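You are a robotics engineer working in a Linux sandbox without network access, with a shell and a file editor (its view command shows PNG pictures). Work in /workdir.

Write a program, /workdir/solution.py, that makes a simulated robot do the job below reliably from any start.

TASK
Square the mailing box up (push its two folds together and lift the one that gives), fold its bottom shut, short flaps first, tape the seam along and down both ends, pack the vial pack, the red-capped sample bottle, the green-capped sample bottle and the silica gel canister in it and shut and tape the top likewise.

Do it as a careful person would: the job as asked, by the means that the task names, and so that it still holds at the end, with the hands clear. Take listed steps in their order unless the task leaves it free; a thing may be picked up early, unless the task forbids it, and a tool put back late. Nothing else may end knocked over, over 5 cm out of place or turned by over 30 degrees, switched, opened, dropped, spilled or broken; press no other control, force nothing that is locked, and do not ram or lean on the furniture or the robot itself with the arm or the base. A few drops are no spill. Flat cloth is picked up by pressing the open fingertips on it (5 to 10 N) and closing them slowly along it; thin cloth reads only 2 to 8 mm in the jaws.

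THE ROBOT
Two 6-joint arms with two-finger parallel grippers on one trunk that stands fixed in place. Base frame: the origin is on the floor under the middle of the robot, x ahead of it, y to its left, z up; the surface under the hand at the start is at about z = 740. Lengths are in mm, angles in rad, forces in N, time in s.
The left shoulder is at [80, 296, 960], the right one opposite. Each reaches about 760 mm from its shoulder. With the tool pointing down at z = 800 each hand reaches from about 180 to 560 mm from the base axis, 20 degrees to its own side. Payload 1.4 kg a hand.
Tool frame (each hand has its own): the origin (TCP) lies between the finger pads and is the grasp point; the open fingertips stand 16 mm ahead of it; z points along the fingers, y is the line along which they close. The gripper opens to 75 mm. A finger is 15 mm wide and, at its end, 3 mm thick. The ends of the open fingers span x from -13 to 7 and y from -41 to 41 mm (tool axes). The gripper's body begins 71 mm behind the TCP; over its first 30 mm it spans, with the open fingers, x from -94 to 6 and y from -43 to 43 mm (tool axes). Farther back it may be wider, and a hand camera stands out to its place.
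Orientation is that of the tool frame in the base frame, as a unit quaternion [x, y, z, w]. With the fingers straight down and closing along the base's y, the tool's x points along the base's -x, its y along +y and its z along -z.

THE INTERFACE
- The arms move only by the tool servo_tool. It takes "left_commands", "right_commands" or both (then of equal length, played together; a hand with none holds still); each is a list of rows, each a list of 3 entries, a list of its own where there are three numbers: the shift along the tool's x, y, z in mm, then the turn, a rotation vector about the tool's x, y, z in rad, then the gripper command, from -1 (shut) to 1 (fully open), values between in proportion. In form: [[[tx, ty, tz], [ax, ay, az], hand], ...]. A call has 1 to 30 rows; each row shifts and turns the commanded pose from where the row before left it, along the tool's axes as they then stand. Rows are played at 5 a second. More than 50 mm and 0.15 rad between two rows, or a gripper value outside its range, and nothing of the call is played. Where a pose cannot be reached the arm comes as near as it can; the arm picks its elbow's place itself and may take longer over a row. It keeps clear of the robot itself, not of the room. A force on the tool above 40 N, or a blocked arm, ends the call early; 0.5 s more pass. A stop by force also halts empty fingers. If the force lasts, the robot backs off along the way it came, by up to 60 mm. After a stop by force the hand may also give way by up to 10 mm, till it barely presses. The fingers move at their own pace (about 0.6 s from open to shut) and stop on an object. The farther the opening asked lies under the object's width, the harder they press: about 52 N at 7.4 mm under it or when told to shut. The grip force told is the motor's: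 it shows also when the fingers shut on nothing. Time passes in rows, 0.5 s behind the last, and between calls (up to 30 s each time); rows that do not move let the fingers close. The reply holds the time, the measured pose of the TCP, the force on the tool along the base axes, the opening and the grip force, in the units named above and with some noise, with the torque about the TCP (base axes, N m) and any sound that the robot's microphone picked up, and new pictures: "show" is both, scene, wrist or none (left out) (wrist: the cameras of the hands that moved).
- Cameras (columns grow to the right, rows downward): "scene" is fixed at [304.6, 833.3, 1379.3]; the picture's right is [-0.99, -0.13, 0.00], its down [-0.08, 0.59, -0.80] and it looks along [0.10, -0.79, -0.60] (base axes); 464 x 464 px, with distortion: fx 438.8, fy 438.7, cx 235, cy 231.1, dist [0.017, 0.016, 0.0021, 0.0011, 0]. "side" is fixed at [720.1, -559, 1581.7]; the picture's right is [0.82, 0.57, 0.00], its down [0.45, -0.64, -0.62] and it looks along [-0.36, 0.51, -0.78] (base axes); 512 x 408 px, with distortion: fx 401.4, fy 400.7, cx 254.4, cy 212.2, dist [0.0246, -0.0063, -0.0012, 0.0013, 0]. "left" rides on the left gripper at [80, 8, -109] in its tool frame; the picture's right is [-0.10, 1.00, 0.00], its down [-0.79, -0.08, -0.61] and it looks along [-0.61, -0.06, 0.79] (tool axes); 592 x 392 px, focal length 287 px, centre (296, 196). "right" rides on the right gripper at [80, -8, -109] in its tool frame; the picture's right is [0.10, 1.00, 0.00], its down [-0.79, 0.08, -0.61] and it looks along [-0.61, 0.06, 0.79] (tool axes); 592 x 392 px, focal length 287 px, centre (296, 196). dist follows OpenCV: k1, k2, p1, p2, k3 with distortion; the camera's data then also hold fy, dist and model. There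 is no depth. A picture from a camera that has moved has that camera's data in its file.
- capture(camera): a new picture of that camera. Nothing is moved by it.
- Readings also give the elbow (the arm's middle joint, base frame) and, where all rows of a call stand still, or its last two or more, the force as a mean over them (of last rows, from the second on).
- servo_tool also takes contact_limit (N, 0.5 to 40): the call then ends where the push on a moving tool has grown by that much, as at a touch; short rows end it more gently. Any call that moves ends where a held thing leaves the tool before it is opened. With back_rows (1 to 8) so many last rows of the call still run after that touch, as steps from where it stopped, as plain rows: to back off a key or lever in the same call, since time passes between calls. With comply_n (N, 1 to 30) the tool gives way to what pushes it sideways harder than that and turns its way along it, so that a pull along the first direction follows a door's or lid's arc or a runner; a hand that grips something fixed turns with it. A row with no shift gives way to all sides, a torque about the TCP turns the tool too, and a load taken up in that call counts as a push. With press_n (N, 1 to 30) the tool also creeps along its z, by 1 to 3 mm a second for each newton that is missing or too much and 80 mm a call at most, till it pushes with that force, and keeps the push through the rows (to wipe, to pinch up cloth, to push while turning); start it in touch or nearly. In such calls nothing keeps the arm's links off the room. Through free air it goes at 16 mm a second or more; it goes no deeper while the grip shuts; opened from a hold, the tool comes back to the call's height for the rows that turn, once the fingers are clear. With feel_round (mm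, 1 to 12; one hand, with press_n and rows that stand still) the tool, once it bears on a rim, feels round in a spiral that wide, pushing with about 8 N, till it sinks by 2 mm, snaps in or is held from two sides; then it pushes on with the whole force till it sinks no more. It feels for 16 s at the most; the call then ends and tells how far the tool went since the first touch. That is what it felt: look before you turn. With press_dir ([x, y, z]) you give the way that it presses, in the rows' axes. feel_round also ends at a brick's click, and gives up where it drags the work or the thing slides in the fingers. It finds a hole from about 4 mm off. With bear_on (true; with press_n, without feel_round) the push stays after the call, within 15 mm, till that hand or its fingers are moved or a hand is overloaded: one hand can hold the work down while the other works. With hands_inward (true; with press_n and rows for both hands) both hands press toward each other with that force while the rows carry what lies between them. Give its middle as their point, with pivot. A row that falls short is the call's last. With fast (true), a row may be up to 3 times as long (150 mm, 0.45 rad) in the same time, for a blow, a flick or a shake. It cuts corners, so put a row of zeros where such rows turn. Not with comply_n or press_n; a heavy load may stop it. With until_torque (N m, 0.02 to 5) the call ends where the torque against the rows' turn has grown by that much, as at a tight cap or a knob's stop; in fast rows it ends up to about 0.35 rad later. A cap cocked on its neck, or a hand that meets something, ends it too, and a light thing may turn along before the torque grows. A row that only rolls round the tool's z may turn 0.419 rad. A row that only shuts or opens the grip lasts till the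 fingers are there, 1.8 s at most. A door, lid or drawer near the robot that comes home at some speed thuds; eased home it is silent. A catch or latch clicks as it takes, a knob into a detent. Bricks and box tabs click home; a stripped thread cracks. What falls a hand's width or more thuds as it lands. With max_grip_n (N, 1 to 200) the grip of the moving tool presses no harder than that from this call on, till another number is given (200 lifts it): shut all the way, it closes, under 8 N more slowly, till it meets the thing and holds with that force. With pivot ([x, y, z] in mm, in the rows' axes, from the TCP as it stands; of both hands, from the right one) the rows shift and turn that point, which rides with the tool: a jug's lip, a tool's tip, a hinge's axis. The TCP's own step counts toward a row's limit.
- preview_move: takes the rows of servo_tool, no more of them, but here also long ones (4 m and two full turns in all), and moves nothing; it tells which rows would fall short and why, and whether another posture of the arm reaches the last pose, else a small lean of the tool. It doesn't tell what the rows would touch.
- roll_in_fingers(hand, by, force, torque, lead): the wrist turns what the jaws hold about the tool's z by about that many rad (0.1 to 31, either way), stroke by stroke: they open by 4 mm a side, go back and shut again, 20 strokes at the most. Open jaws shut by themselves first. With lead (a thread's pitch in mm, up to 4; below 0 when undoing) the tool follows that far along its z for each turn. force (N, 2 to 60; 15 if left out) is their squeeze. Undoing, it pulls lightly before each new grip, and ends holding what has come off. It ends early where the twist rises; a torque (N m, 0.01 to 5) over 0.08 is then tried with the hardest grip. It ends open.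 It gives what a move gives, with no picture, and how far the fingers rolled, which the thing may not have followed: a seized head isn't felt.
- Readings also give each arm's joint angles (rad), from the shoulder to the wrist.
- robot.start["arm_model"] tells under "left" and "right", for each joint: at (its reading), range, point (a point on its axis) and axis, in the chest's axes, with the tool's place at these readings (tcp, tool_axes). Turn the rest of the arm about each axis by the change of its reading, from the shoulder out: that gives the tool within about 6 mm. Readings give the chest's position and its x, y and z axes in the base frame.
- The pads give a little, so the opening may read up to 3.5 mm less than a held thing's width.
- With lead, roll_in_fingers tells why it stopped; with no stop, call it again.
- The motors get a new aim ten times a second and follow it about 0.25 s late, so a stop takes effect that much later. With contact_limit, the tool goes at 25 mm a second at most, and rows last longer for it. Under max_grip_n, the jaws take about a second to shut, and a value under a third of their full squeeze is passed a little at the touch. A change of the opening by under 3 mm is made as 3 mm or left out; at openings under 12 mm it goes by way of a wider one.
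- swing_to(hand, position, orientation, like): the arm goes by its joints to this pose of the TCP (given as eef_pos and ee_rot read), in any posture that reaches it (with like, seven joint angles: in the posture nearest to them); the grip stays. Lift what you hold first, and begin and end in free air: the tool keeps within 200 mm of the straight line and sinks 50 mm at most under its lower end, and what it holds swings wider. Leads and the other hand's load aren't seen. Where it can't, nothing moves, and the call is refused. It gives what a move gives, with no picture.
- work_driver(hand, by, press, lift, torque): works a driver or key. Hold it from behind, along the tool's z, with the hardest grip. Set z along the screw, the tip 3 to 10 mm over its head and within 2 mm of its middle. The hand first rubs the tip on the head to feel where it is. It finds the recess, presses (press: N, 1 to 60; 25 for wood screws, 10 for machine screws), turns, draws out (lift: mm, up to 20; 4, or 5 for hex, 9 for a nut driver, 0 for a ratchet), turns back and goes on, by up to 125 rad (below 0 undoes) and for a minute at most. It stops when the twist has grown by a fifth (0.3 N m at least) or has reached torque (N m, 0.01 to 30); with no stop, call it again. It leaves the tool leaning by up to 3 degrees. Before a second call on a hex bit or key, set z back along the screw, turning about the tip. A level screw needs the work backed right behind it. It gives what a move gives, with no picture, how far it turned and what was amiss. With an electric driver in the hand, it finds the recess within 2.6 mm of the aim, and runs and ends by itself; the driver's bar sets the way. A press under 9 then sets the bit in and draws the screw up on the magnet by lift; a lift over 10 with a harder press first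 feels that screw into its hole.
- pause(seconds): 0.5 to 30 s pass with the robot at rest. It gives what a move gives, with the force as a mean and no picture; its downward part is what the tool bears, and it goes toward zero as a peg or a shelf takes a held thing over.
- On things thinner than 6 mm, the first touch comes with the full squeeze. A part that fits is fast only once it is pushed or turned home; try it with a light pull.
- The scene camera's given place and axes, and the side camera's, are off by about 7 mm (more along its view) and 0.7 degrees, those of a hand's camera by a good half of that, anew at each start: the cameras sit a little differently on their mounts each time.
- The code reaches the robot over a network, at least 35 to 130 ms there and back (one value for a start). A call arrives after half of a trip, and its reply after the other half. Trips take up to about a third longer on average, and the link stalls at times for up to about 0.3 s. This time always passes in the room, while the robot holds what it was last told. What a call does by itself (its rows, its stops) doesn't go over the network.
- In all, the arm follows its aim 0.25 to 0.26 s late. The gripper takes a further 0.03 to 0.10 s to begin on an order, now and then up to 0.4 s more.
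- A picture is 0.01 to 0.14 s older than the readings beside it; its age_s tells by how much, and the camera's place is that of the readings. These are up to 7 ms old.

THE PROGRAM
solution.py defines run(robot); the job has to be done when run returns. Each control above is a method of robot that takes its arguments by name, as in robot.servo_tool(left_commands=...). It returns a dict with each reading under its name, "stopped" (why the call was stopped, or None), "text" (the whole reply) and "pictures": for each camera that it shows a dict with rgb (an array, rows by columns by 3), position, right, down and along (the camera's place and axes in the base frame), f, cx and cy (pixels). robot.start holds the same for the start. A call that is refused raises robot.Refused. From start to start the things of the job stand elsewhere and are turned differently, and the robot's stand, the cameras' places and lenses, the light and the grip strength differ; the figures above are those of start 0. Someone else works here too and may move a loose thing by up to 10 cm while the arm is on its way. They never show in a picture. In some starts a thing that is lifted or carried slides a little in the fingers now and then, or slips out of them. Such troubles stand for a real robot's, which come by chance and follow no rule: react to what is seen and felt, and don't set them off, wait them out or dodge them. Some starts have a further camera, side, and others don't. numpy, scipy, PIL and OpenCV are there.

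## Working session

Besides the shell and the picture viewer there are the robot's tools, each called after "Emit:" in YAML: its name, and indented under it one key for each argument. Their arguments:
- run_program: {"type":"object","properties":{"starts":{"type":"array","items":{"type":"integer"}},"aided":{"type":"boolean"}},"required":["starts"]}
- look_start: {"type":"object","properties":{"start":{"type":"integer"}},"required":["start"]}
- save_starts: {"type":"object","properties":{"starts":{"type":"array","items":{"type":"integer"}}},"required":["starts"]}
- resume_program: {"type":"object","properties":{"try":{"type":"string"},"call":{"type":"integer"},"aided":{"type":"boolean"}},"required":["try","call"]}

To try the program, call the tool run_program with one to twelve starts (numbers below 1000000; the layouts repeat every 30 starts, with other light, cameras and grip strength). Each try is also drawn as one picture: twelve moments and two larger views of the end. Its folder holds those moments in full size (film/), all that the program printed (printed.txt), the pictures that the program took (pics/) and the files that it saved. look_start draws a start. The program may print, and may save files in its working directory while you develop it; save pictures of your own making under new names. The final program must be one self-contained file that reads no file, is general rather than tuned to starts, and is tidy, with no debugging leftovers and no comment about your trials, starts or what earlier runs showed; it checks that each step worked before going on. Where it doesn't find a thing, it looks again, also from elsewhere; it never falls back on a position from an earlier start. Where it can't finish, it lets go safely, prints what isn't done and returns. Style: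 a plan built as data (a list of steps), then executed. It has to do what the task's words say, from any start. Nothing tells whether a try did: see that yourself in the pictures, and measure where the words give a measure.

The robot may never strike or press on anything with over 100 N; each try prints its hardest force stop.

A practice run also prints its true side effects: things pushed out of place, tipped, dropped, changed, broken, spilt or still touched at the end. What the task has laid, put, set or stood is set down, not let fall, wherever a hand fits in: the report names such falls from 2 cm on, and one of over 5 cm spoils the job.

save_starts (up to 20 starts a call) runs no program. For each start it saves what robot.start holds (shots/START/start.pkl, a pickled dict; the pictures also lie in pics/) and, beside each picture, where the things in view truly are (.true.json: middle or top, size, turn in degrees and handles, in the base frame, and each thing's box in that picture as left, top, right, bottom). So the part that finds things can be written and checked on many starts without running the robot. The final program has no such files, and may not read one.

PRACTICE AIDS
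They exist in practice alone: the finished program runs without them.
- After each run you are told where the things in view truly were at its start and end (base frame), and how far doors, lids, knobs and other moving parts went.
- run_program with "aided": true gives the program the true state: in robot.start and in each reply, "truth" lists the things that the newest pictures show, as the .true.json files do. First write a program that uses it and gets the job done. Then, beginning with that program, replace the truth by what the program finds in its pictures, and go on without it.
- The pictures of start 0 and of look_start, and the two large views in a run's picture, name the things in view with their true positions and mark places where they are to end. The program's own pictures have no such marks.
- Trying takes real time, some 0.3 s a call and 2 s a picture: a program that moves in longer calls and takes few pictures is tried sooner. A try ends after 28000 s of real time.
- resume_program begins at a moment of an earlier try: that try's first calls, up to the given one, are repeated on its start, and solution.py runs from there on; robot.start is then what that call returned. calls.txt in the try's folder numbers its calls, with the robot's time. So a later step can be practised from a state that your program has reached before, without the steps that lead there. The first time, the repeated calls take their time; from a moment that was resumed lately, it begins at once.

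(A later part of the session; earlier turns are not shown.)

Emit:
run_program:
  starts: [174,175,176,177,178,179,180,181,182,183,184,185]

```text
start 174: the program ran to its end; ended at 1120 s after 569 calls; force stops 0; side effects: none; picture: runs/096_start174/film.png
truly, at the start (base frame, mm): mailing box middle [444.0, 116.0, 742.0], turned -90.0 degrees; vial pack middle [426.0, 388.0, 759.0], turned 87.0 degrees; mailing box inside top [400.0, 116.0, 828.0], turned -90.0 degrees; red-capped sample bottle middle [418.0, -282.0, 775.0], turned -168.0 degrees; green-capped sample bottle middle [521.0, 278.0, 775.0], turned 31.0 degrees; silica gel canister middle [550.0, 389.0, 761.0], turned 48.0 degrees; mailing box back bottom flap middle [351.0, -54.0, 752.0], turned to 0.0 degrees (shut 90.0, open 0.0); mailing box right bottom flap middle [355.0, -89.0, 745.0], turned to -0.0 degrees (shut 90.0, open 0.0); mailing box front bottom flap middle [351.0, 116.0, 742.0], turned to 0.0 degrees (shut 90.0, open 0.0); mailing box back wall middle [445.0, -54.0, 752.0], turned to 178.0 degrees (shut 90.0, open 0.0); mailing box left bottom flap middle [355.0, 151.0, 749.0], turned to 0.0 degrees (shut 90.0, open 0.0); mailing box right wall middle [445.0, -89.0, 745.0], turned to 2.0 degrees (shut 90.0, open 0.0); mailing box left wall middle [444.0, 151.0, 749.0], turned to 2.0 degrees (shut 90.0, open 0.0); mailing box back top flap middle [538.0, -54.0, 752.0], turned to 0.0 degrees (shut 90.0, open 0.0); mailing box right top flap middle [535.0, -89.0, 745.0], turned to -0.0 degrees (shut 90.0, open 0.0); mailing box front top flap middle [538.0, 116.0, 742.0], turned to 0.0 degrees (shut 90.0, open 0.0)
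truly, at the end (base frame, mm): mailing box middle [492.0, -99.0, 792.0], turned -59.0 degrees; mailing box back top flap middle [383.0, -170.0, 843.0], turned to 89.9 degrees (shut 90.0, open 0.0); mailing box right top flap middle [458.0, -214.0, 838.0], turned to 92.0 degrees (shut 90.0, open 0.0); mailing box back wall middle [346.0, -192.0, 792.0], turned to 91.8 degrees (shut 90.0, open 0.0); mailing box left top flap middle [380.0, -78.0, 836.0], turned to 94.2 degrees (shut 90.0, open 0.0); mailing box front top flap middle [455.0, -121.0, 843.0], turned to 90.4 degrees (shut 90.0, open 0.0); mailing box right wall middle [481.0, -251.0, 792.0], turned to 88.2 degrees (shut 90.0, open 0.0); mailing box left wall middle [357.0, -41.0, 792.0], turned to 88.2 degrees (shut 90.0, open 0.0)
truly, parts that move: mailing box back bottom flap turns from 90 (shut) to 0 (open) degrees: 0 at the start, -14.9 to 90.4 on the way, 89.9 at the end; mailing box right bottom flap turns from 90 (shut) to 0 (open) degrees: -0 at the start, -0 to 157.5 on the way, 89.7 at the end; mailing box front bottom flap turns from 90 (shut) to 0 (open) degrees: 0 at the start, -1.6 to 90.3 on the way, 90 at the end; mailing box back wall turns from 90 (shut) to 0 (open) degrees: 178 at the start, 45 to 178 on the way, 91.8 at the end; mailing box left bottom flap turns from 90 (shut) to 0 (open) degrees: 0 at the start, 0 to 150.2 on the way, 89.7 at the end; mailing box right wall turns from 90 (shut) to 0 (open) degrees: 2 at the start, 2 to 135 on the way, 88.2 at the end; mailing box left wall turns from 90 (shut) to 0 (open) degrees: 2 at the start, 2 to 135 on the way, 88.2 at the end; mailing box back top flap turns from 90 (shut) to 0 (open) degrees: 0 at the start, 0 to 90.3 on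 the way, 89.9 at the end
The box is packed, shut and taped.

start 175: the program ran to its end; ended at 1266 s after 627 calls; force stops 0; side effects: none; picture: runs/096_start175/film.png
truly, at the start (base frame, mm): mailing box middle [463.0, 33.0, 742.0], turned -117.0 degrees; vial pack middle [426.0, 357.0, 759.0], turned -124.0 degrees; mailing box inside top [423.0, 53.0, 828.0], turned -117.0 degrees; red-capped sample bottle middle [262.0, -266.0, 775.0], turned 100.0 degrees; green-capped sample bottle middle [409.0, 222.0, 775.0], turned 156.0 degrees; silica gel canister middle [514.0, 224.0, 761.0], turned 33.0 degrees; mailing box back bottom flap middle [303.0, -77.0, 752.0], turned to 0.0 degrees (shut 90.0, open 0.0); mailing box back wall middle [387.0, -119.0, 752.0], turned to 178.0 degrees (shut 90.0, open 0.0); mailing box front bottom flap middle [379.0, 75.0, 742.0], turned to 0.0 degrees (shut 90.0, open 0.0); mailing box left bottom flap middle [398.0, 105.0, 749.0], turned to 0.0 degrees (shut 90.0, open 0.0); mailing box back top flap middle [471.0, -161.0, 752.0], turned to 0.0 degrees (shut 90.0, open 0.0); mailing box left wall middle [478.0, 65.0, 749.0], turned to 2.0 degrees (shut 90.0, open 0.0); mailing box front top flap middle [547.0, -9.0, 742.0], turned to 0.0 degrees (shut 90.0, open 0.0); mailing box left top flap middle [559.0, 24.0, 749.0], turned to 0.0 degrees (shut 90.0, open 0.0)
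truly, at the end (base frame, mm): mailing box middle [488.0, -97.0, 792.0], turned -60.0 degrees; green-capped sample bottle middle [375.0, -151.0, 778.0], turned -179.0 degrees; silica gel canister middle [414.0, -170.0, 766.0], turned -17.0 degrees; mailing box back top flap middle [379.0, -168.0, 843.0], turned to 90.0 degrees (shut 90.0, open 0.0); mailing box right top flap middle [453.0, -212.0, 838.0], turned to 91.5 degrees (shut 90.0, open 0.0); mailing box back wall middle [342.0, -190.0, 792.0], turned to 92.2 degrees (shut 90.0, open 0.0); mailing box front top flap middle [451.0, -119.0, 843.0], turned to 90.3 degrees (shut 90.0, open 0.0); mailing box left top flap middle [376.0, -75.0, 837.0], turned to 93.2 degrees (shut 90.0, open 0.0); mailing box right wall middle [476.0, -249.0, 792.0], turned to 87.8 degrees (shut 90.0, open 0.0); mailing box back bottom flap middle [379.0, -168.0, 742.0], turned to 90.0 degrees (shut 90.0, open 0.0); mailing box left wall middle [353.0, -39.0, 792.0], turned to 87.8 degrees (shut 90.0, open 0.0); mailing box left bottom flap middle [376.0, -75.0, 745.0], turned to 89.7 degrees (shut 90.0, open 0.0); blue tape gun middle [486.0, -438.0, 769.0], turned -19.0 degrees
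truly, parts that move: mailing box back bottom flap turns from 90 (shut) to 0 (open) degrees: 0 at the start, -15.7 to 90.3 on the way, 90 at the end; mailing box back wall turns from 90 (shut) to 0 (open) degrees: 178 at the start, 45 to 178 on the way, 92.2 at the end; mailing box front bottom flap turns from 90 (shut) to 0 (open) degrees: 0 at the start, 0 to 90.4 on the way, 90 at the end; mailing box left bottom flap turns from 90 (shut) to 0 (open) degrees: 0 at the start, 0 to 156.9 on the way, 89.7 at the end; mailing box back top flap turns from 90 (shut) to 0 (open) degrees: 0 at the start, 0 to 90.3 on the way, 90 at the end; mailing box left wall turns from 90 (shut) to 0 (open) degrees: 2 at the start, 2 to 135 on the way, 87.8 at the end; mailing box front top flap turns from 90 (shut) to 0 (open) degrees: 0 at the start, -16.4 to 90.4 on the way, 90.3 at the end; mailing box left top flap turns from 90 (shut) to 0 (open) degrees: 0 at the start, 0 to 153.5 on the way, 93.2 at the end
square the box up: the fold did not give
pack the green-capped sample bottle: a move was cut short (stopped in row 7 (left hand): the held thing left the tool; the commanded pose is now the measured one)
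The box is packed, shut and taped.

start 176: the program ran to its end; ended at 1344 s after 654 calls; force stops 0; side effects: none; picture: runs/096_start176/film.png
truly, at the start (base frame, mm): mailing box middle [502.0, -148.0, 742.0], turned -82.0 degrees; vial pack middle [540.0, 140.0, 759.0], turned -32.0 degrees; mailing box inside top [458.0, -154.0, 828.0], turned -82.0 degrees; red-capped sample bottle middle [297.0, -369.0, 775.0], turned -127.0 degrees; green-capped sample bottle middle [582.0, 48.0, 775.0], turned 75.0 degrees; silica gel canister middle [456.0, 276.0, 761.0], turned -167.0 degrees; mailing box front bottom flap middle [409.0, -161.0, 742.0], turned to 0.0 degrees (shut 90.0, open 0.0); mailing box left bottom flap middle [408.0, -126.0, 749.0], turned to 0.0 degrees (shut 90.0, open 0.0); mailing box back bottom flap middle [434.0, -329.0, 752.0], turned to 0.0 degrees (shut 90.0, open 0.0); mailing box left wall middle [497.0, -113.0, 749.0], turned to 2.0 degrees (shut 90.0, open 0.0); mailing box back wall middle [527.0, -316.0, 752.0], turned to 178.0 degrees (shut 90.0, open 0.0); mailing box left top flap middle [586.0, -100.0, 749.0], turned to 0.0 degrees (shut 90.0, open 0.0); mailing box front top flap middle [595.0, -134.0, 742.0], turned to 0.0 degrees (shut 90.0, open 0.0); mailing box back top flap middle [620.0, -302.0, 752.0], turned to 0.0 degrees (shut 90.0, open 0.0)
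truly, at the end (base frame, mm): mailing box middle [497.0, -90.0, 792.0], turned -59.0 degrees; vial pack middle [469.0, -114.0, 764.0], turned -59.0 degrees; mailing box inside top [422.0, -135.0, 748.0], turned -59.0 degrees; green-capped sample bottle middle [386.0, -144.0, 778.0], turned 75.0 degrees; silica gel canister middle [424.0, -165.0, 767.0], turned 134.0 degrees; mailing box back top flap middle [388.0, -163.0, 843.0], turned to 90.0 degrees (shut 90.0, open 0.0); mailing box right top flap middle [463.0, -206.0, 838.0], turned to 91.1 degrees (shut 90.0, open 0.0); mailing box back wall middle [351.0, -185.0, 792.0], turned to 92.2 degrees (shut 90.0, open 0.0); mailing box left top flap middle [385.0, -69.0, 835.0], turned to 94.9 degrees (shut 90.0, open 0.0); mailing box front top flap middle [460.0, -113.0, 843.0], turned to 90.4 degrees (shut 90.0, open 0.0); mailing box right wall middle [486.0, -242.0, 792.0], turned to 87.8 degrees (shut 90.0, open 0.0); mailing box left wall middle [361.0, -33.0, 792.0], turned to 87.8 degrees (shut 90.0, open 0.0)
truly, parts that move: mailing box front bottom flap turns from 90 (shut) to 0 (open) degrees: 0 at the start, -0.1 to 90.3 on the way, 90 at the end; mailing box left bottom flap turns from 90 (shut) to 0 (open) degrees: 0 at the start, 0 to 150.4 on the way, 89.7 at the end; mailing box back bottom flap turns from 90 (shut) to 0 (open) degrees: 0 at the start, -16 to 90.3 on the way, 90 at the end; mailing box left wall turns from 90 (shut) to 0 (open) degrees: 2 at the start, 2 to 135 on the way, 87.8 at the end; mailing box back wall turns from 90 (shut) to 0 (open) degrees: 178 at the start, 45 to 178 on the way, 92.2 at the end; mailing box left top flap turns from 90 (shut) to 0 (open) degrees: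 0 at the start, -0.6 to 155.9 on the way, 94.9 at the end; mailing box front top flap turns from 90 (shut) to 0 (open) degrees: 0 at the start, -15.2 to 90.4 on the way, 90.4 at the end; mailing box back top flap turns from 90 (shut) to 0 (open) degrees: 0 at the start, 0 to 90.3 on the way, 90 at the end
bottom: tape the seam: the gun does not sit in the hand as it should
The box is packed, shut and taped.

start 177: the program ran to its end; ended at 1145 s after 563 calls; force stops 0; side effects: none; picture: runs/096_start177/film.png
truly, at the start (base frame, mm): mailing box middle [460.0, 55.0, 742.0], turned -90.0 degrees; vial pack middle [597.0, 324.0, 759.0], turned 115.0 degrees; mailing box inside top [415.0, 55.0, 828.0], turned -90.0 degrees; red-capped sample bottle middle [396.0, -291.0, 775.0], turned 84.0 degrees; green-capped sample bottle middle [488.0, 313.0, 775.0], turned 73.0 degrees; silica gel canister middle [407.0, 296.0, 761.0], turned -25.0 degrees; blue tape gun middle [474.0, -406.0, 769.0], turned 2.0 degrees; mailing box right bottom flap middle [370.0, -150.0, 745.0], turned to -0.0 degrees (shut 90.0, open 0.0); mailing box back bottom flap middle [366.0, -115.0, 752.0], turned to 0.0 degrees (shut 90.0, open 0.0); mailing box right wall middle [460.0, -150.0, 745.0], turned to 2.0 degrees (shut 90.0, open 0.0); mailing box back wall middle [460.0, -115.0, 752.0], turned to 178.0 degrees (shut 90.0, open 0.0)
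truly, at the end (base frame, mm): mailing box middle [490.0, -99.0, 792.0], turned -58.0 degrees; vial pack middle [461.0, -118.0, 766.0], turned -58.0 degrees; red-capped sample bottle middle [418.0, -128.0, 780.0], turned -156.0 degrees; green-capped sample bottle middle [381.0, -152.0, 778.0], turned 13.0 degrees; silica gel canister middle [418.0, -173.0, 767.0], turned -84.0 degrees; mailing box back top flap middle [382.0, -173.0, 843.0], turned to 89.9 degrees (shut 90.0, open 0.0); mailing box right top flap middle [458.0, -215.0, 838.0], turned to 92.1 degrees (shut 90.0, open 0.0); mailing box back wall middle [345.0, -195.0, 792.0], turned to 92.2 degrees (shut 90.0, open 0.0); mailing box left top flap middle [377.0, -79.0, 835.0], turned to 95.2 degrees (shut 90.0, open 0.0); mailing box front top flap middle [453.0, -121.0, 843.0], turned to 90.4 degrees (shut 90.0, open 0.0); mailing box right wall middle [482.0, -251.0, 792.0], turned to 87.8 degrees (shut 90.0, open 0.0); mailing box back bottom flap middle [382.0, -173.0, 742.0], turned to 90.0 degrees (shut 90.0, open 0.0); mailing box left wall middle [353.0, -43.0, 792.0], turned to 87.8 degrees (shut 90.0, open 0.0); mailing box right bottom flap middle [458.0, -215.0, 745.0], turned to 89.7 degrees (shut 90.0, open 0.0); mailing box left bottom flap middle [377.0, -79.0, 745.0], turned to 89.7 degrees (shut 90.0, open 0.0); mailing box front bottom flap middle [453.0, -121.0, 742.0], turned to 90.0 degrees (shut 90.0, open 0.0)
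truly, parts that move: mailing box right bottom flap turns from 90 (shut) to 0 (open) degrees: -0 at the start, -0 to 153.1 on the way, 89.7 at the end; mailing box back bottom flap turns from 90 (shut) to 0 (open) degrees: 0 at the start, -16 to 90.4 on the way, 90 at the end; mailing box right wall turns from 90 (shut) to 0 (open) degrees: 2 at the start, 2 to 135 on the way, 87.8 at the end; mailing box back wall turns from 90 (shut) to 0 (open) degrees: 178 at the start, 45 to 178 on the way, 92.2 at the end; mailing box left bottom flap turns from 90 (shut) to 0 (open) degrees: 0 at the start, 0 to 153.1 on the way, 89.7 at the end; mailing box front bottom flap turns from 90 (shut) to 0 (open) degrees: 0 at the start, 0 to 90.3 on the way, 90 at the end; mailing box left wall turns from 90 (shut) to 0 (open) degrees: 2 at the start, 2 to 135 on the way, 87.8 at the end; mailing box back top flap turns from 90 (shut) to 0 (open) degrees: 0 at the start, -0.2 to 90.3 on the way, 89.9 at the end
The box is packed, shut and taped.

start 178: the program ran to its end; ended at 207 s after 140 calls; force stops 0; side effects: none; picture: runs/096_start178/film.png
truly, at the start (base frame, mm): mailing box middle [249.0, -208.0, 742.0], turned -140.0 degrees; vial pack middle [472.0, 11.0, 759.0], turned -5.0 degrees; mailing box inside top [220.0, -174.0, 828.0], turned -140.0 degrees; red-capped sample bottle middle [60.0, -519.0, 775.0], turned -11.0 degrees; green-capped sample bottle middle [503.0, -173.0, 775.0], turned -50.0 degrees; silica gel canister middle [356.0, -2.0, 761.0], turned 9.0 degrees; mailing box left bottom flap middle [218.0, -117.0, 749.0], turned to 0.0 degrees (shut 90.0, open 0.0); mailing box front bottom flap middle [188.0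, -137.0, 742.0], turned to 0.0 degrees (shut 90.0, open 0.0); packing leaflet middle [460.0, -456.0, 873.0], turned -128.0 degrees; mailing box back top flap middle [180.0, -390.0, 752.0], turned to 0.0 degrees (shut 90.0, open 0.0); mailing box front top flap middle [309.0, -280.0, 742.0], turned to 0.0 degrees (shut 90.0, open 0.0); mailing box left wall middle [276.0, -186.0, 749.0], turned to 2.0 degrees (shut 90.0, open 0.0); mailing box left top flap middle [334.0, -254.0, 749.0], turned to 0.0 degrees (shut 90.0, open 0.0); mailing box back wall middle [119.0, -318.0, 752.0], turned to 178.0 degrees (shut 90.0, open 0.0); mailing box back bottom flap middle [58.0, -246.0, 752.0], turned to 0.0 degrees (shut 90.0, open 0.0)
truly, at the end (base frame, mm): mailing box middle [249.0, -208.0, 742.0], turned -140.0 degrees; vial pack middle [472.0, 11.0, 759.0], turned -5.0 degrees; mailing box inside top [220.0, -174.0, 828.0], turned -140.0 degrees; red-capped sample bottle middle [60.0, -519.0, 775.0], turned -11.0 degrees; green-capped sample bottle middle [503.0, -173.0, 775.0], turned -50.0 degrees; silica gel canister middle [356.0, -2.0, 761.0], turned 9.0 degrees; mailing box left top flap middle [334.0, -254.0, 749.0], turned to 0.0 degrees (shut 90.0, open 0.0); mailing box left wall middle [276.0, -186.0, 749.0], turned to 2.0 degrees (shut 90.0, open 0.0); mailing box front top flap middle [309.0, -280.0, 742.0], turned to 0.0 degrees (shut 90.0, open 0.0); mailing box left bottom flap middle [218.0, -117.0, 749.0], turned to 0.0 degrees (shut 90.0, open 0.0); packing leaflet middle [460.0, -456.0, 873.0], turned -128.0 degrees; mailing box front bottom flap middle [188.0, -137.0, 742.0], turned to 0.0 degrees (shut 90.0, open 0.0); mailing box back top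 flap middle [180.0, -390.0, 752.0], turned to 0.0 degrees (shut 90.0, open 0.0); mailing box back wall middle [119.0, -318.0, 752.0], turned to 178.0 degrees (shut 90.0, open 0.0); mailing box back bottom flap middle [58.0, -246.0, 752.0], turned to 0.0 degrees (shut 90.0, open 0.0)
truly, parts that move: mailing box left bottom flap turns from 90 (shut) to 0 (open) degrees: 0 at the start, 0 to 0 on the way, 0 at the end; mailing box front bottom flap turns from 90 (shut) to 0 (open) degrees: 0 at the start, 0 to 0 on the way, 0 at the end; mailing box back top flap turns from 90 (shut) to 0 (open) degrees: 0 at the start, 0 to 0 on the way, 0 at the end; mailing box front top flap turns from 90 (shut) to 0 (open) degrees: 0 at the start, 0 to 0 on the way, 0 at the end; mailing box left wall turns from 90 (shut) to 0 (open) degrees: 2 at the start, 2 to 2 on the way, 2 at the end; mailing box left top flap turns from 90 (shut) to 0 (open) degrees: 0 at the start, 0 to 0 on the way, 0 at the end; mailing box back wall turns from 90 (shut) to 0 (open) degrees: 178 at the start, 178 to 178 on the way, 178 at the end; mailing box back bottom flap turns from 90 (shut) to 0 (open) degrees: 0 at the start, 0 to 0 on the way, 0 at the end
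find the box and the things: the pictures of the flat box do not agree
find the box and the things: the pictures of the flat box do not agree
find the box and the things: the pictures of the flat box do not agree
find the box and the things: the pictures of the flat box do not agree
Not done: find the box and the things; make room: vial pack; make room: red-capped sample bottle; make room: green-capped sample bottle; make room: silica gel canister; slide the flat box into reach; lay the tape gun ready; square the box up; stand it bottom up; bottom: fold the short flaps; bottom: fold the far long flap; bottom: fold the near long flap; bottom: tape the seam; tip it onto its side; stand it on its bottom; pack the vial pack; pack the red-capped sample bottle; pack the green-capped sample bottle; pack the silica gel canister; top: fold the short flaps; top: fold the far long flap; top: fold the near long flap; top: tape the seam; put the tape gun back

start 179: the program ran to its end; ended at 1140 s after 570 calls; force stops 0; side effects: none; picture: runs/096_start179/film.png
truly, at the start (base frame, mm): mailing box middle [460.0, 5.0, 742.0], turned -90.0 degrees; vial pack middle [397.0, 306.0, 759.0], turned -33.0 degrees; mailing box inside top [415.0, 5.0, 828.0], turned -90.0 degrees; red-capped sample bottle middle [348.0, -343.0, 775.0], turned -111.0 degrees; green-capped sample bottle middle [304.0, 200.0, 775.0], turned -87.0 degrees; silica gel canister middle [517.0, 288.0, 761.0], turned -144.0 degrees; mailing box back bottom flap middle [366.0, -165.0, 752.0], turned to 0.0 degrees (shut 90.0, open 0.0); mailing box right bottom flap middle [370.0, -200.0, 745.0], turned to -0.0 degrees (shut 90.0, open 0.0); mailing box front bottom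 flap middle [366.0, 5.0, 742.0], turned to 0.0 degrees (shut 90.0, open 0.0); mailing box back wall middle [460.0, -165.0, 752.0], turned to 178.0 degrees (shut 90.0, open 0.0); mailing box left bottom flap middle [370.0, 40.0, 749.0], turned to 0.0 degrees (shut 90.0, open 0.0); mailing box right wall middle [460.0, -200.0, 745.0], turned to 2.0 degrees (shut 90.0, open 0.0); mailing box left wall middle [460.0, 40.0, 749.0], turned to 2.0 degrees (shut 90.0, open 0.0); mailing box back top flap middle [554.0, -165.0, 752.0], turned to 0.0 degrees (shut 90.0, open 0.0); mailing box right top flap middle [550.0, -200.0, 745.0], turned to -0.0 degrees (shut 90.0, open 0.0); mailing box front top flap middle [554.0, 5.0, 742.0], turned to 0.0 degrees (shut 90.0, open 0.0)
truly, at the end (base frame, mm): mailing box middle [492.0, -93.0, 792.0], turned -60.0 degrees; vial pack middle [464.0, -113.0, 766.0], turned -61.0 degrees; red-capped sample bottle middle [419.0, -116.0, 780.0], turned 20.0 degrees; mailing box back top flap middle [382.0, -163.0, 843.0], turned to 90.0 degrees (shut 90.0, open 0.0); mailing box right top flap middle [457.0, -207.0, 839.0], turned to 90.1 degrees (shut 90.0, open 0.0); mailing box back wall middle [345.0, -184.0, 792.0], turned to 92.0 degrees (shut 90.0, open 0.0); mailing box front top flap middle [455.0, -114.0, 843.0], turned to 90.2 degrees (shut 90.0, open 0.0); mailing box left top flap middle [380.0, -69.0, 837.0], turned to 92.7 degrees (shut 90.0, open 0.0); mailing box right wall middle [479.0, -244.0, 792.0], turned to 88.0 degrees (shut 90.0, open 0.0); mailing box left wall middle [358.0, -33.0, 792.0], turned to 88.0 degrees (shut 90.0, open 0.0); mailing box left bottom flap middle [381.0, -69.0, 745.0], turned to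 89.7 degrees (shut 90.0, open 0.0); blue tape gun middle [472.0, -457.0, 769.0], turned 2.0 degrees
truly, parts that move: mailing box back bottom flap turns from 90 (shut) to 0 (open) degrees: 0 at the start, -15.1 to 90.4 on the way, 90 at the end; mailing box right bottom flap turns from 90 (shut) to 0 (open) degrees: -0 at the start, -0 to 152.7 on the way, 89.7 at the end; mailing box front bottom flap turns from 90 (shut) to 0 (open) degrees: 0 at the start, -0.4 to 90.3 on the way, 90 at the end; mailing box back wall turns from 90 (shut) to 0 (open) degrees: 178 at the start, 45 to 178 on the way, 92 at the end; mailing box left bottom flap turns from 90 (shut) to 0 (open) degrees: 0 at the start, 0 to 151 on the way, 89.7 at the end; mailing box right wall turns from 90 (shut) to 0 (open) degrees: 2 at the start, 2 to 135 on the way, 88 at the end; mailing box left wall turns from 90 (shut) to 0 (open) degrees: 2 at the start, 2 to 135 on the way, 88 at the end; mailing box back top flap turns from 90 (shut) to 0 (open) degrees: 0 at the start, 0 to 90.3 on the way, 90 at the end
The box is packed, shut and taped.

start 180: the program ran to its end; ended at 1144 s after 581 calls; force stops 0; side effects: none; picture: runs/096_start180/film.png
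truly, at the start (base frame, mm): mailing box middle [427.0, 32.0, 742.0], turned -87.0 degrees; vial pack middle [358.0, 258.0, 759.0], turned -87.0 degrees; mailing box inside top [383.0, 30.0, 828.0], turned -87.0 degrees; red-capped sample bottle middle [301.0, -331.0, 775.0], turned -74.0 degrees; green-capped sample bottle middle [554.0, 244.0, 775.0], turned 61.0 degrees; silica gel canister middle [598.0, 375.0, 761.0], turned -93.0 degrees; mailing box back bottom flap middle [341.0, -142.0, 752.0], turned to 0.0 degrees (shut 90.0, open 0.0); mailing box front bottom flap middle [333.0, 28.0, 742.0], turned to 0.0 degrees (shut 90.0, open 0.0); mailing box left bottom flap middle [336.0, 63.0, 749.0], turned to 0.0 degrees (shut 90.0, open 0.0); mailing box right bottom flap middle [347.0, -177.0, 745.0], turned to -0.0 degrees (shut 90.0, open 0.0); mailing box back wall middle [435.0, -138.0, 752.0], turned to 178.0 degrees (shut 90.0, open 0.0); mailing box left wall middle [426.0, 67.0, 749.0], turned to 2.0 degrees (shut 90.0, open 0.0); mailing box right wall middle [437.0, -173.0, 745.0], turned to 2.0 degrees (shut 90.0, open 0.0); mailing box back top flap middle [529.0, -133.0, 752.0], turned to 0.0 degrees (shut 90.0, open 0.0); mailing box front top flap middle [521.0, 36.0, 742.0], turned to 0.0 degrees (shut 90.0, open 0.0); mailing box left top flap middle [515.0, 71.0, 749.0], turned to 0.0 degrees (shut 90.0, open 0.0)
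truly, at the end (base frame, mm): mailing box middle [480.0, -99.0, 792.0], turned -60.0 degrees; mailing box back top flap middle [370.0, -169.0, 843.0], turned to 90.0 degrees (shut 90.0, open 0.0); mailing box right top flap middle [444.0, -214.0, 838.0], turned to 91.6 degrees (shut 90.0, open 0.0); mailing box back wall middle [333.0, -191.0, 792.0], turned to 92.0 degrees (shut 90.0, open 0.0); mailing box front top flap middle [443.0, -121.0, 843.0], turned to 90.4 degrees (shut 90.0, open 0.0); mailing box left top flap middle [368.0, -76.0, 836.0], turned to 94.5 degrees (shut 90.0, open 0.0); mailing box right wall middle [467.0, -251.0, 792.0], turned to 88.0 degrees (shut 90.0, open 0.0); mailing box left wall middle [346.0, -40.0, 792.0], turned to 88.0 degrees (shut 90.0, open 0.0); blue tape gun middle [522.0, -386.0, 769.0], turned -15.0 degrees
truly, parts that move: mailing box back bottom flap turns from 90 (shut) to 0 (open) degrees: 0 at the start, -16 to 90.3 on the way, 89.9 at the end; mailing box front bottom flap turns from 90 (shut) to 0 (open) degrees: 0 at the start, 0 to 90.4 on the way, 89.9 at the end; mailing box left bottom flap turns from 90 (shut) to 0 (open) degrees: 0 at the start, 0 to 153.9 on the way, 89.7 at the end; mailing box right bottom flap turns from 90 (shut) to 0 (open) degrees: -0 at the start, -0 to 150 on the way, 89.7 at the end; mailing box back wall turns from 90 (shut) to 0 (open) degrees: 178 at the start, 45 to 178 on the way, 92 at the end; mailing box left wall turns from 90 (shut) to 0 (open) degrees: 2 at the start, 2 to 135 on the way, 88 at the end; mailing box right wall turns from 90 (shut) to 0 (open) degrees: 2 at the start, 2 to 135 on the way, 88 at the end; mailing box back top flap turns from 90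 (shut) to 0 (open) degrees: 0 at the start, 0 to 90.3 on the way, 90 at the end
The box is packed, shut and taped.

start 181: the program ran to its end; ended at 1223 s after 590 calls; force stops 0; side effects: none; picture: runs/096_start181/film.png
truly, at the start (base frame, mm): mailing box middle [535.0, 48.0, 742.0], turned -89.0 degrees; vial pack middle [325.0, 250.0, 759.0], turned 111.0 degrees; mailing box inside top [490.0, 47.0, 828.0], turned -89.0 degrees; red-capped sample bottle middle [351.0, -193.0, 775.0], turned -127.0 degrees; green-capped sample bottle middle [519.0, 242.0, 775.0], turned 81.0 degrees; silica gel canister middle [502.0, 385.0, 761.0], turned -149.0 degrees; mailing box back bottom flap middle [443.0, -123.0, 752.0], turned to 0.0 degrees (shut 90.0, open 0.0); mailing box right bottom flap middle [448.0, -158.0, 745.0], turned to -0.0 degrees (shut 90.0, open 0.0); mailing box front bottom flap middle [441.0, 47.0, 742.0], turned to 0.0 degrees (shut 90.0, open 0.0); mailing box left bottom flap middle [444.0, 82.0, 749.0], turned to 0.0 degrees (shut 90.0, open 0.0); mailing box back wall middle [537.0, -122.0, 752.0], turned to 178.0 degrees (shut 90.0, open 0.0); mailing box right wall middle [538.0, -157.0, 745.0], turned to 2.0 degrees (shut 90.0, open 0.0); mailing box left wall middle [534.0, 83.0, 749.0], turned to 2.0 degrees (shut 90.0, open 0.0); mailing box back top flap middle [631.0, -120.0, 752.0], turned to 0.0 degrees (shut 90.0, open 0.0); mailing box right top flap middle [628.0, -155.0, 745.0], turned to -0.0 degrees (shut 90.0, open 0.0)
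truly, at the end (base frame, mm): mailing box middle [503.0, -98.0, 792.0], turned -60.0 degrees; mailing box back top flap middle [394.0, -169.0, 843.0], turned to 90.0 degrees (shut 90.0, open 0.0); mailing box right top flap middle [468.0, -213.0, 837.0], turned to 93.4 degrees (shut 90.0, open 0.0); mailing box back wall middle [357.0, -190.0, 792.0], turned to 92.2 degrees (shut 90.0, open 0.0); mailing box front top flap middle [466.0, -119.0, 843.0], turned to 90.4 degrees (shut 90.0, open 0.0); mailing box left top flap middle [391.0, -75.0, 836.0], turned to 94.3 degrees (shut 90.0, open 0.0); mailing box right wall middle [491.0, -249.0, 792.0], turned to 87.8 degrees (shut 90.0, open 0.0); mailing box left wall middle [368.0, -39.0, 792.0], turned to 87.8 degrees (shut 90.0, open 0.0); blue tape gun middle [505.0, -441.0, 769.0], turned 15.0 degrees
truly, parts that move: mailing box back bottom flap turns from 90 (shut) to 0 (open) degrees: 0 at the start, -15.3 to 90.4 on the way, 90 at the end; mailing box right bottom flap turns from 90 (shut) to 0 (open) degrees: -0 at the start, -0 to 152.5 on the way, 89.7 at the end; mailing box front bottom flap turns from 90 (shut) to 0 (open) degrees: 0 at the start, -0.1 to 90.4 on the way, 90 at the end; mailing box left bottom flap turns from 90 (shut) to 0 (open) degrees: 0 at the start, 0 to 156 on the way, 89.7 at the end; mailing box back wall turns from 90 (shut) to 0 (open) degrees: 178 at the start, 45 to 178 on the way, 92.2 at the end; mailing box right wall turns from 90 (shut) to 0 (open) degrees: 2 at the start, 2 to 135 on the way, 87.8 at the end; mailing box left wall turns from 90 (shut) to 0 (open) degrees: 2 at the start, 2 to 135 on the way, 87.8 at the end; mailing box back top flap turns from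 90 (shut) to 0 (open) degrees: 0 at the start, -0.1 to 90.4 on the way, 90 at the end
top: tape the seam: the gun does not sit in the hand as it should
The box is packed, shut and taped.

start 182: the program ran to its end; ended at 1133 s after 583 calls; force stops 0; side effects: none; picture: runs/096_start182/film.png
truly, at the start (base frame, mm): mailing box middle [394.0, 6.0, 742.0], turned -84.0 degrees; vial pack middle [465.0, 317.0, 759.0], turned 28.0 degrees; mailing box inside top [349.0, 1.0, 828.0], turned -84.0 degrees; red-capped sample bottle middle [349.0, -330.0, 775.0], turned 57.0 degrees; green-capped sample bottle middle [580.0, 234.0, 775.0], turned -140.0 degrees; silica gel canister middle [610.0, 133.0, 761.0], turned -61.0 degrees; mailing box front bottom flap middle [300.0, -4.0, 742.0], turned to 0.0 degrees (shut 90.0, open 0.0); mailing box left bottom flap middle [301.0, 32.0, 749.0], turned to 0.0 degrees (shut 90.0, open 0.0); mailing box back bottom flap middle [318.0, -173.0, 752.0], turned to 0.0 degrees (shut 90.0, open 0.0); mailing box left wall middle [390.0, 41.0, 749.0], turned to 2.0 degrees (shut 90.0, open 0.0); mailing box right bottom flap middle [325.0, -207.0, 745.0], turned to -0.0 degrees (shut 90.0, open 0.0); mailing box back wall middle [411.0, -163.0, 752.0], turned to 178.0 degrees (shut 90.0, open 0.0); mailing box left top flap middle [480.0, 50.0, 749.0], turned to 0.0 degrees (shut 90.0, open 0.0); mailing box right wall middle [415.0, -198.0, 745.0], turned to 2.0 degrees (shut 90.0, open 0.0); mailing box front top flap middle [487.0, 16.0, 742.0], turned to 0.0 degrees (shut 90.0, open 0.0); mailing box back top flap middle [504.0, -153.0, 752.0], turned to 0.0 degrees (shut 90.0, open 0.0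)
truly, at the end (base frame, mm): mailing box middle [489.0, -92.0, 792.0], turned -59.0 degrees; mailing box back top flap middle [379.0, -163.0, 843.0], turned to 89.9 degrees (shut 90.0, open 0.0); mailing box right top flap middle [454.0, -207.0, 838.0], turned to 91.1 degrees (shut 90.0, open 0.0); mailing box back wall middle [342.0, -185.0, 792.0], turned to 92.1 degrees (shut 90.0, open 0.0); mailing box front top flap middle [451.0, -114.0, 843.0], turned to 90.4 degrees (shut 90.0, open 0.0); mailing box left top flap middle [377.0, -70.0, 836.0], turned to 94.4 degrees (shut 90.0, open 0.0); mailing box right wall middle [477.0, -243.0, 792.0], turned to 87.9 degrees (shut 90.0, open 0.0); mailing box left wall middle [353.0, -34.0, 792.0], turned to 87.9 degrees (shut 90.0, open 0.0)
truly, parts that move: mailing box front bottom flap turns from 90 (shut) to 0 (open) degrees: 0 at the start, -0.1 to 90.4 on the way, 90.1 at the end; mailing box left bottom flap turns from 90 (shut) to 0 (open) degrees: 0 at the start, 0 to 154 on the way, 89.7 at the end; mailing box back bottom flap turns from 90 (shut) to 0 (open) degrees: 0 at the start, -16.3 to 90.3 on the way, 90 at the end; mailing box left wall turns from 90 (shut) to 0 (open) degrees: 2 at the start, 2 to 135 on the way, 87.9 at the end; mailing box right bottom flap turns from 90 (shut) to 0 (open) degrees: -0 at the start, -0 to 150.3 on the way, 89.7 at the end; mailing box back wall turns from 90 (shut) to 0 (open) degrees: 178 at the start, 45 to 178 on the way, 92.1 at the end; mailing box left top flap turns from 90 (shut) to 0 (open) degrees: 0 at the start, 0 to 155.5 on the way, 94.4 at the end; mailing box right wall turns from 90 (shut) to 0 (open) degrees: 2 at the start, 2 to 135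 on the way, 87.9 at the end
The box is packed, shut and taped.

start 183: the program ran to its end; ended at 1196 s after 576 calls; force stops 0; side effects: none; picture: runs/096_start183/film.png
truly, at the start (base frame, mm): mailing box middle [347.0, 38.0, 742.0], turned -87.0 degrees; vial pack middle [280.0, 279.0, 759.0], turned 114.0 degrees; mailing box inside top [302.0, 35.0, 828.0], turned -87.0 degrees; red-capped sample bottle middle [366.0, -313.0, 775.0], turned -150.0 degrees; green-capped sample bottle middle [546.0, -62.0, 775.0], turned -119.0 degrees; silica gel canister middle [607.0, 71.0, 761.0], turned 92.0 degrees; mailing box back wall middle [355.0, -132.0, 752.0], turned to 178.0 degrees (shut 90.0, open 0.0); mailing box back bottom flap middle [261.0, -137.0, 752.0], turned to 0.0 degrees (shut 90.0, open 0.0); mailing box back top flap middle [449.0, -128.0, 752.0], turned to 0.0 degrees (shut 90.0, open 0.0); mailing box left wall middle [345.0, 73.0, 749.0], turned to 2.0 degrees (shut 90.0, open 0.0); mailing box left bottom flap middle [255.0, 68.0, 749.0], turned to 0.0 degrees (shut 90.0, open 0.0); mailing box front bottom flap middle [253.0, 33.0, 742.0], turned to 0.0 degrees (shut 90.0, open 0.0); mailing box left top flap middle [435.0, 77.0, 749.0], turned to 0.0 degrees (shut 90.0, open 0.0); mailing box front top flap middle [441.0, 42.0, 742.0], turned to 0.0 degrees (shut 90.0, open 0.0); packing leaflet middle [715.0, -187.0, 873.0], turned -96.0 degrees
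truly, at the end (base frame, mm): mailing box middle [491.0, -91.0, 792.0], turned -58.0 degrees; mailing box back top flap middle [383.0, -165.0, 843.0], turned to 90.1 degrees (shut 90.0, open 0.0); mailing box right top flap middle [459.0, -207.0, 838.0], turned to 91.3 degrees (shut 90.0, open 0.0); mailing box back wall middle [346.0, -187.0, 792.0], turned to 92.0 degrees (shut 90.0, open 0.0); mailing box left top flap middle [378.0, -72.0, 837.0], turned to 93.3 degrees (shut 90.0, open 0.0); mailing box front top flap middle [454.0, -114.0, 843.0], turned to 90.3 degrees (shut 90.0, open 0.0); mailing box right wall middle [482.0, -243.0, 792.0], turned to 88.0 degrees (shut 90.0, open 0.0); mailing box left wall middle [354.0, -36.0, 792.0], turned to 88.0 degrees (shut 90.0, open 0.0); blue tape gun middle [353.0, -552.0, 769.0], turned -13.0 degrees
truly, parts that move: mailing box back wall turns from 90 (shut) to 0 (open) degrees: 178 at the start, 45 to 178 on the way, 92 at the end; mailing box back bottom flap turns from 90 (shut) to 0 (open) degrees: 0 at the start, -15.3 to 90.3 on the way, 90 at the end; mailing box back top flap turns from 90 (shut) to 0 (open) degrees: 0 at the start, 0 to 90.3 on the way, 90.1 at the end; mailing box left wall turns from 90 (shut) to 0 (open) degrees: 2 at the start, 2 to 135 on the way, 88 at the end; mailing box left bottom flap turns from 90 (shut) to 0 (open) degrees: 0 at the start, 0 to 153 on the way, 89.7 at the end; mailing box front bottom flap turns from 90 (shut) to 0 (open) degrees: 0 at the start, -1.5 to 90.4 on the way, 90 at the end; mailing box left top flap turns from 90 (shut) to 0 (open) degrees: 0 at the start, 0 to 153.6 on the way, 93.3 at the end; mailing box front top flap turns from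 90 (shut) to 0 (open) degrees: 0 at the start, -17 to 90.4 on the way, 90.3 at the end
The box is packed, shut and taped.

start 184: the program ran to its end; ended at 1123 s after 578 calls; force stops 0; side effects: none; picture: runs/096_start184/film.png
truly, at the start (base frame, mm): mailing box middle [486.0, 57.0, 742.0], turned -101.0 degrees; vial pack middle [333.0, 297.0, 759.0], turned 80.0 degrees; mailing box inside top [443.0, 66.0, 828.0], turned -101.0 degrees; red-capped sample bottle middle [374.0, -332.0, 775.0], turned -83.0 degrees; green-capped sample bottle middle [421.0, 239.0, 775.0], turned 177.0 degrees; silica gel canister middle [514.0, 322.0, 761.0], turned -121.0 degrees; mailing box back bottom flap middle [363.0, -92.0, 752.0], turned to 0.0 degrees (shut 90.0, open 0.0); mailing box right bottom flap middle [360.0, -127.0, 745.0], turned to -0.0 degrees (shut 90.0, open 0.0); mailing box left bottom flap middle [405.0, 109.0, 749.0], turned to 0.0 degrees (shut 90.0, open 0.0); mailing box front bottom flap middle [394.0, 75.0, 742.0], turned to 0.0 degrees (shut 90.0, open 0.0); mailing box back wall middle [455.0, -110.0, 752.0], turned to 178.0 degrees (shut 90.0, open 0.0); mailing box right wall middle [448.0, -144.0, 745.0], turned to 2.0 degrees (shut 90.0, open 0.0); mailing box left wall middle [493.0, 92.0, 749.0], turned to 2.0 degrees (shut 90.0, open 0.0); mailing box back top flap middle [547.0, -127.0, 752.0], turned to 0.0 degrees (shut 90.0, open 0.0); mailing box right top flap middle [537.0, -161.0, 745.0], turned to -0.0 degrees (shut 90.0, open 0.0); mailing box left top flap middle [581.0, 75.0, 749.0], turned to 0.0 degrees (shut 90.0, open 0.0)
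truly, at the end (base frame, mm): mailing box middle [489.0, -97.0, 792.0], turned -59.0 degrees; mailing box back top flap middle [381.0, -170.0, 843.0], turned to 90.1 degrees (shut 90.0, open 0.0); mailing box right top flap middle [456.0, -212.0, 837.0], turned to 93.2 degrees (shut 90.0, open 0.0); mailing box back wall middle [344.0, -192.0, 792.0], turned to 92.2 degrees (shut 90.0, open 0.0); mailing box left top flap middle [377.0, -76.0, 836.0], turned to 94.3 degrees (shut 90.0, open 0.0); mailing box front top flap middle [452.0, -119.0, 843.0], turned to 90.4 degrees (shut 90.0, open 0.0); mailing box right wall middle [480.0, -249.0, 792.0], turned to 87.8 degrees (shut 90.0, open 0.0); mailing box left wall middle [353.0, -40.0, 792.0], turned to 87.8 degrees (shut 90.0, open 0.0)
truly, parts that move: mailing box back bottom flap turns from 90 (shut) to 0 (open) degrees: 0 at the start, -16 to 90.3 on the way, 90 at the end; mailing box right bottom flap turns from 90 (shut) to 0 (open) degrees: -0 at the start, -0 to 148.6 on the way, 89.7 at the end; mailing box left bottom flap turns from 90 (shut) to 0 (open) degrees: 0 at the start, 0 to 158.1 on the way, 89.7 at the end; mailing box front bottom flap turns from 90 (shut) to 0 (open) degrees: 0 at the start, -2 to 90.3 on the way, 90 at the end; mailing box back wall turns from 90 (shut) to 0 (open) degrees: 178 at the start, 45 to 178 on the way, 92.2 at the end; mailing box right wall turns from 90 (shut) to 0 (open) degrees: 2 at the start, 2 to 135 on the way, 87.8 at the end; mailing box left wall turns from 90 (shut) to 0 (open) degrees: 2 at the start, 2 to 135 on the way, 87.8 at the end; mailing box back top flap turns from 90 (shut) to 0 (open) degrees: 0 at the start, 0 to 90.3 on the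 way, 90.1 at the end
The box is packed, shut and taped.

start 185: the program ran to its end; ended at 1128 s after 573 calls; force stops 0; side effects: none; picture: runs/096_start185/film.png
truly, at the start (base frame, mm): mailing box middle [410.0, 5.0, 742.0], turned -90.0 degrees; vial pack middle [299.0, 258.0, 759.0], turned 142.0 degrees; mailing box inside top [365.0, 5.0, 828.0], turned -90.0 degrees; red-capped sample bottle middle [260.0, -325.0, 775.0], turned 106.0 degrees; green-capped sample bottle middle [569.0, 166.0, 775.0], turned 134.0 degrees; silica gel canister middle [525.0, 257.0, 761.0], turned -102.0 degrees; mailing box back bottom flap middle [316.0, -165.0, 752.0], turned to 0.0 degrees (shut 90.0, open 0.0); mailing box right bottom flap middle [320.0, -200.0, 745.0], turned to -0.0 degrees (shut 90.0, open 0.0); mailing box back wall middle [410.0, -165.0, 752.0], turned to 178.0 degrees (shut 90.0, open 0.0); mailing box right wall middle [410.0, -200.0, 745.0], turned to 2.0 degrees (shut 90.0, open 0.0); mailing box front bottom flap middle [316.0, 5.0, 742.0], turned to 0.0 degrees (shut 90.0, open 0.0); mailing box left bottom flap middle [320.0, 40.0, 749.0], turned to 0.0 degrees (shut 90.0, open 0.0); mailing box left wall middle [410.0, 40.0, 749.0], turned to 2.0 degrees (shut 90.0, open 0.0); mailing box back top flap middle [504.0, -165.0, 752.0], turned to 0.0 degrees (shut 90.0, open 0.0); mailing box right top flap middle [500.0, -200.0, 745.0], turned to -0.0 degrees (shut 90.0, open 0.0); mailing box front top flap middle [504.0, 5.0, 742.0], turned to 0.0 degrees (shut 90.0, open 0.0)
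truly, at the end (base frame, mm): mailing box middle [496.0, -94.0, 792.0], turned -59.0 degrees; mailing box back top flap middle [387.0, -167.0, 843.0], turned to 90.0 degrees (shut 90.0, open 0.0); mailing box right top flap middle [462.0, -210.0, 839.0], turned to 90.8 degrees (shut 90.0, open 0.0); mailing box back wall middle [350.0, -189.0, 792.0], turned to 92.2 degrees (shut 90.0, open 0.0); mailing box left top flap middle [384.0, -73.0, 836.0], turned to 93.8 degrees (shut 90.0, open 0.0); mailing box front top flap middle [459.0, -116.0, 843.0], turned to 90.3 degrees (shut 90.0, open 0.0); mailing box right wall middle [486.0, -246.0, 792.0], turned to 87.8 degrees (shut 90.0, open 0.0); mailing box left wall middle [360.0, -37.0, 792.0], turned to 87.8 degrees (shut 90.0, open 0.0); blue tape gun middle [424.0, -456.0, 769.0], turned 3.0 degrees
truly, parts that move: mailing box back bottom flap turns from 90 (shut) to 0 (open) degrees: 0 at the start, -16.6 to 90.3 on the way, 90 at the end; mailing box right bottom flap turns from 90 (shut) to 0 (open) degrees: -0 at the start, -0 to 150.7 on the way, 89.7 at the end; mailing box back wall turns from 90 (shut) to 0 (open) degrees: 178 at the start, 45 to 178 on the way, 92.2 at the end; mailing box right wall turns from 90 (shut) to 0 (open) degrees: 2 at the start, 2 to 135 on the way, 87.8 at the end; mailing box front bottom flap turns from 90 (shut) to 0 (open) degrees: 0 at the start, -2 to 90.4 on the way, 90.1 at the end; mailing box left bottom flap turns from 90 (shut) to 0 (open) degrees: 0 at the start, 0 to 157.5 on the way, 89.9 at the end; mailing box left wall turns from 90 (shut) to 0 (open) degrees: 2 at the start, 2 to 135 on the way, 87.8 at the end; mailing box back top flap turns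 from 90 (shut) to 0 (open) degrees: 0 at the start, -0.1 to 90.3 on the way, 90 at the end
The box is packed, shut and taped.
```

```bash
cd /workdir; cat tmp/fin.py; python3 tmp/fin.py 096
```

```text
# tape montage from the pictures alone: bottom (left view, right view), packed box, top (left view, right view), last scene
import sys,glob,json,cv2,numpy as np
def crop(im,c,p,r,out=150):
    R=np.array([c['right'],c['down'],c['along']]); l=R@(np.array(p)-c['position']); u=l[:2]/l[2]*c['f']+[c['cx'],c['cy']]; h=r/l[2]*c['f']
    M=np.array([[out/2/h,0,out/2-u[0]*out/2/h],[0,out/2/h,out/2-u[1]*out/2/h]]); o=cv2.warpAffine(im,M,(out,out),flags=cv2.INTER_CUBIC).astype(float)
    return (255*np.clip(o/max(np.percentile(o,97),60),0,1)**.75).astype(np.uint8)
rows=[]
for d in sorted(sum([glob.glob(f'/workdir/runs/{a}*') for a in sys.argv[1:]],[])):
    fs=sorted(glob.glob(d+'/pics/*.png')); C=[json.load(open(f[:-4]+'.json')) for f in fs]
    ck=[i for i,f in enumerate(fs) if 'left' in f and np.linalg.norm(np.array(C[i]['position'])-[220,220,1130])<32 and C[i]['along'][1]<-.3]
    ins=[i for i,f in enumerate(fs) if ('left' in f or 'right' in f) and np.hypot(C[i]['position'][0]-410,C[i]['position'][1]+10)<130 and 1000<C[i]['position'][2]<1110 and ck and ck[0]+8<i]
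    row=[]; blank=np.zeros((150,150,3),np.uint8)
    bot=[i for i in ck if ins and i<ins[0]][-1:]; top=[i for i in ck if ins and i>ins[-1]][-1:]
    for k,p in ((bot,[430,-108,850]),(None,0),(top,[418,-138,795])):
        if k is None: row.append(crop(cv2.imread(fs[ins[-1]]),C[ins[-1]],[410,-10,780],120) if ins else blank); continue
        if not k: row+=[blank]*2; continue
        r=min((i for i,f in enumerate(fs) if 'right' in f and C[i]['position'][2]>1120),key=lambda i:abs(i-k[0]-.4))
        row+=[crop(cv2.imread(fs[i]),C[i],p,175) for i in (k[0],r)]
    c=json.load(open(d+'/pics/000_scene.json')); im=cv2.imread(sorted(glob.glob(d+'/film/*.png'))[-1]); s=cv2.imread(d+'/pics/000_scene.png').shape
    w=round(400*s[1]/s[0]); im=cv2.resize(im[:,(640-w)//2:(640+w)//2],s[1::-1]); row.append(crop(im,c,[418,-138,795],175))
    im=np.hstack(row).copy(); cv2.putText(im,d.split('start')[-1],(2,14),0,.5,(0,255,0),2); rows.append(im)
rows+=[rows[0]*0]*(len(rows)%2); h=len(rows)//2
cv2.imwrite('/workdir/tmp/m.png',np.hstack([np.vstack(rows[:h]),np.vstack(rows[h:])]))
```

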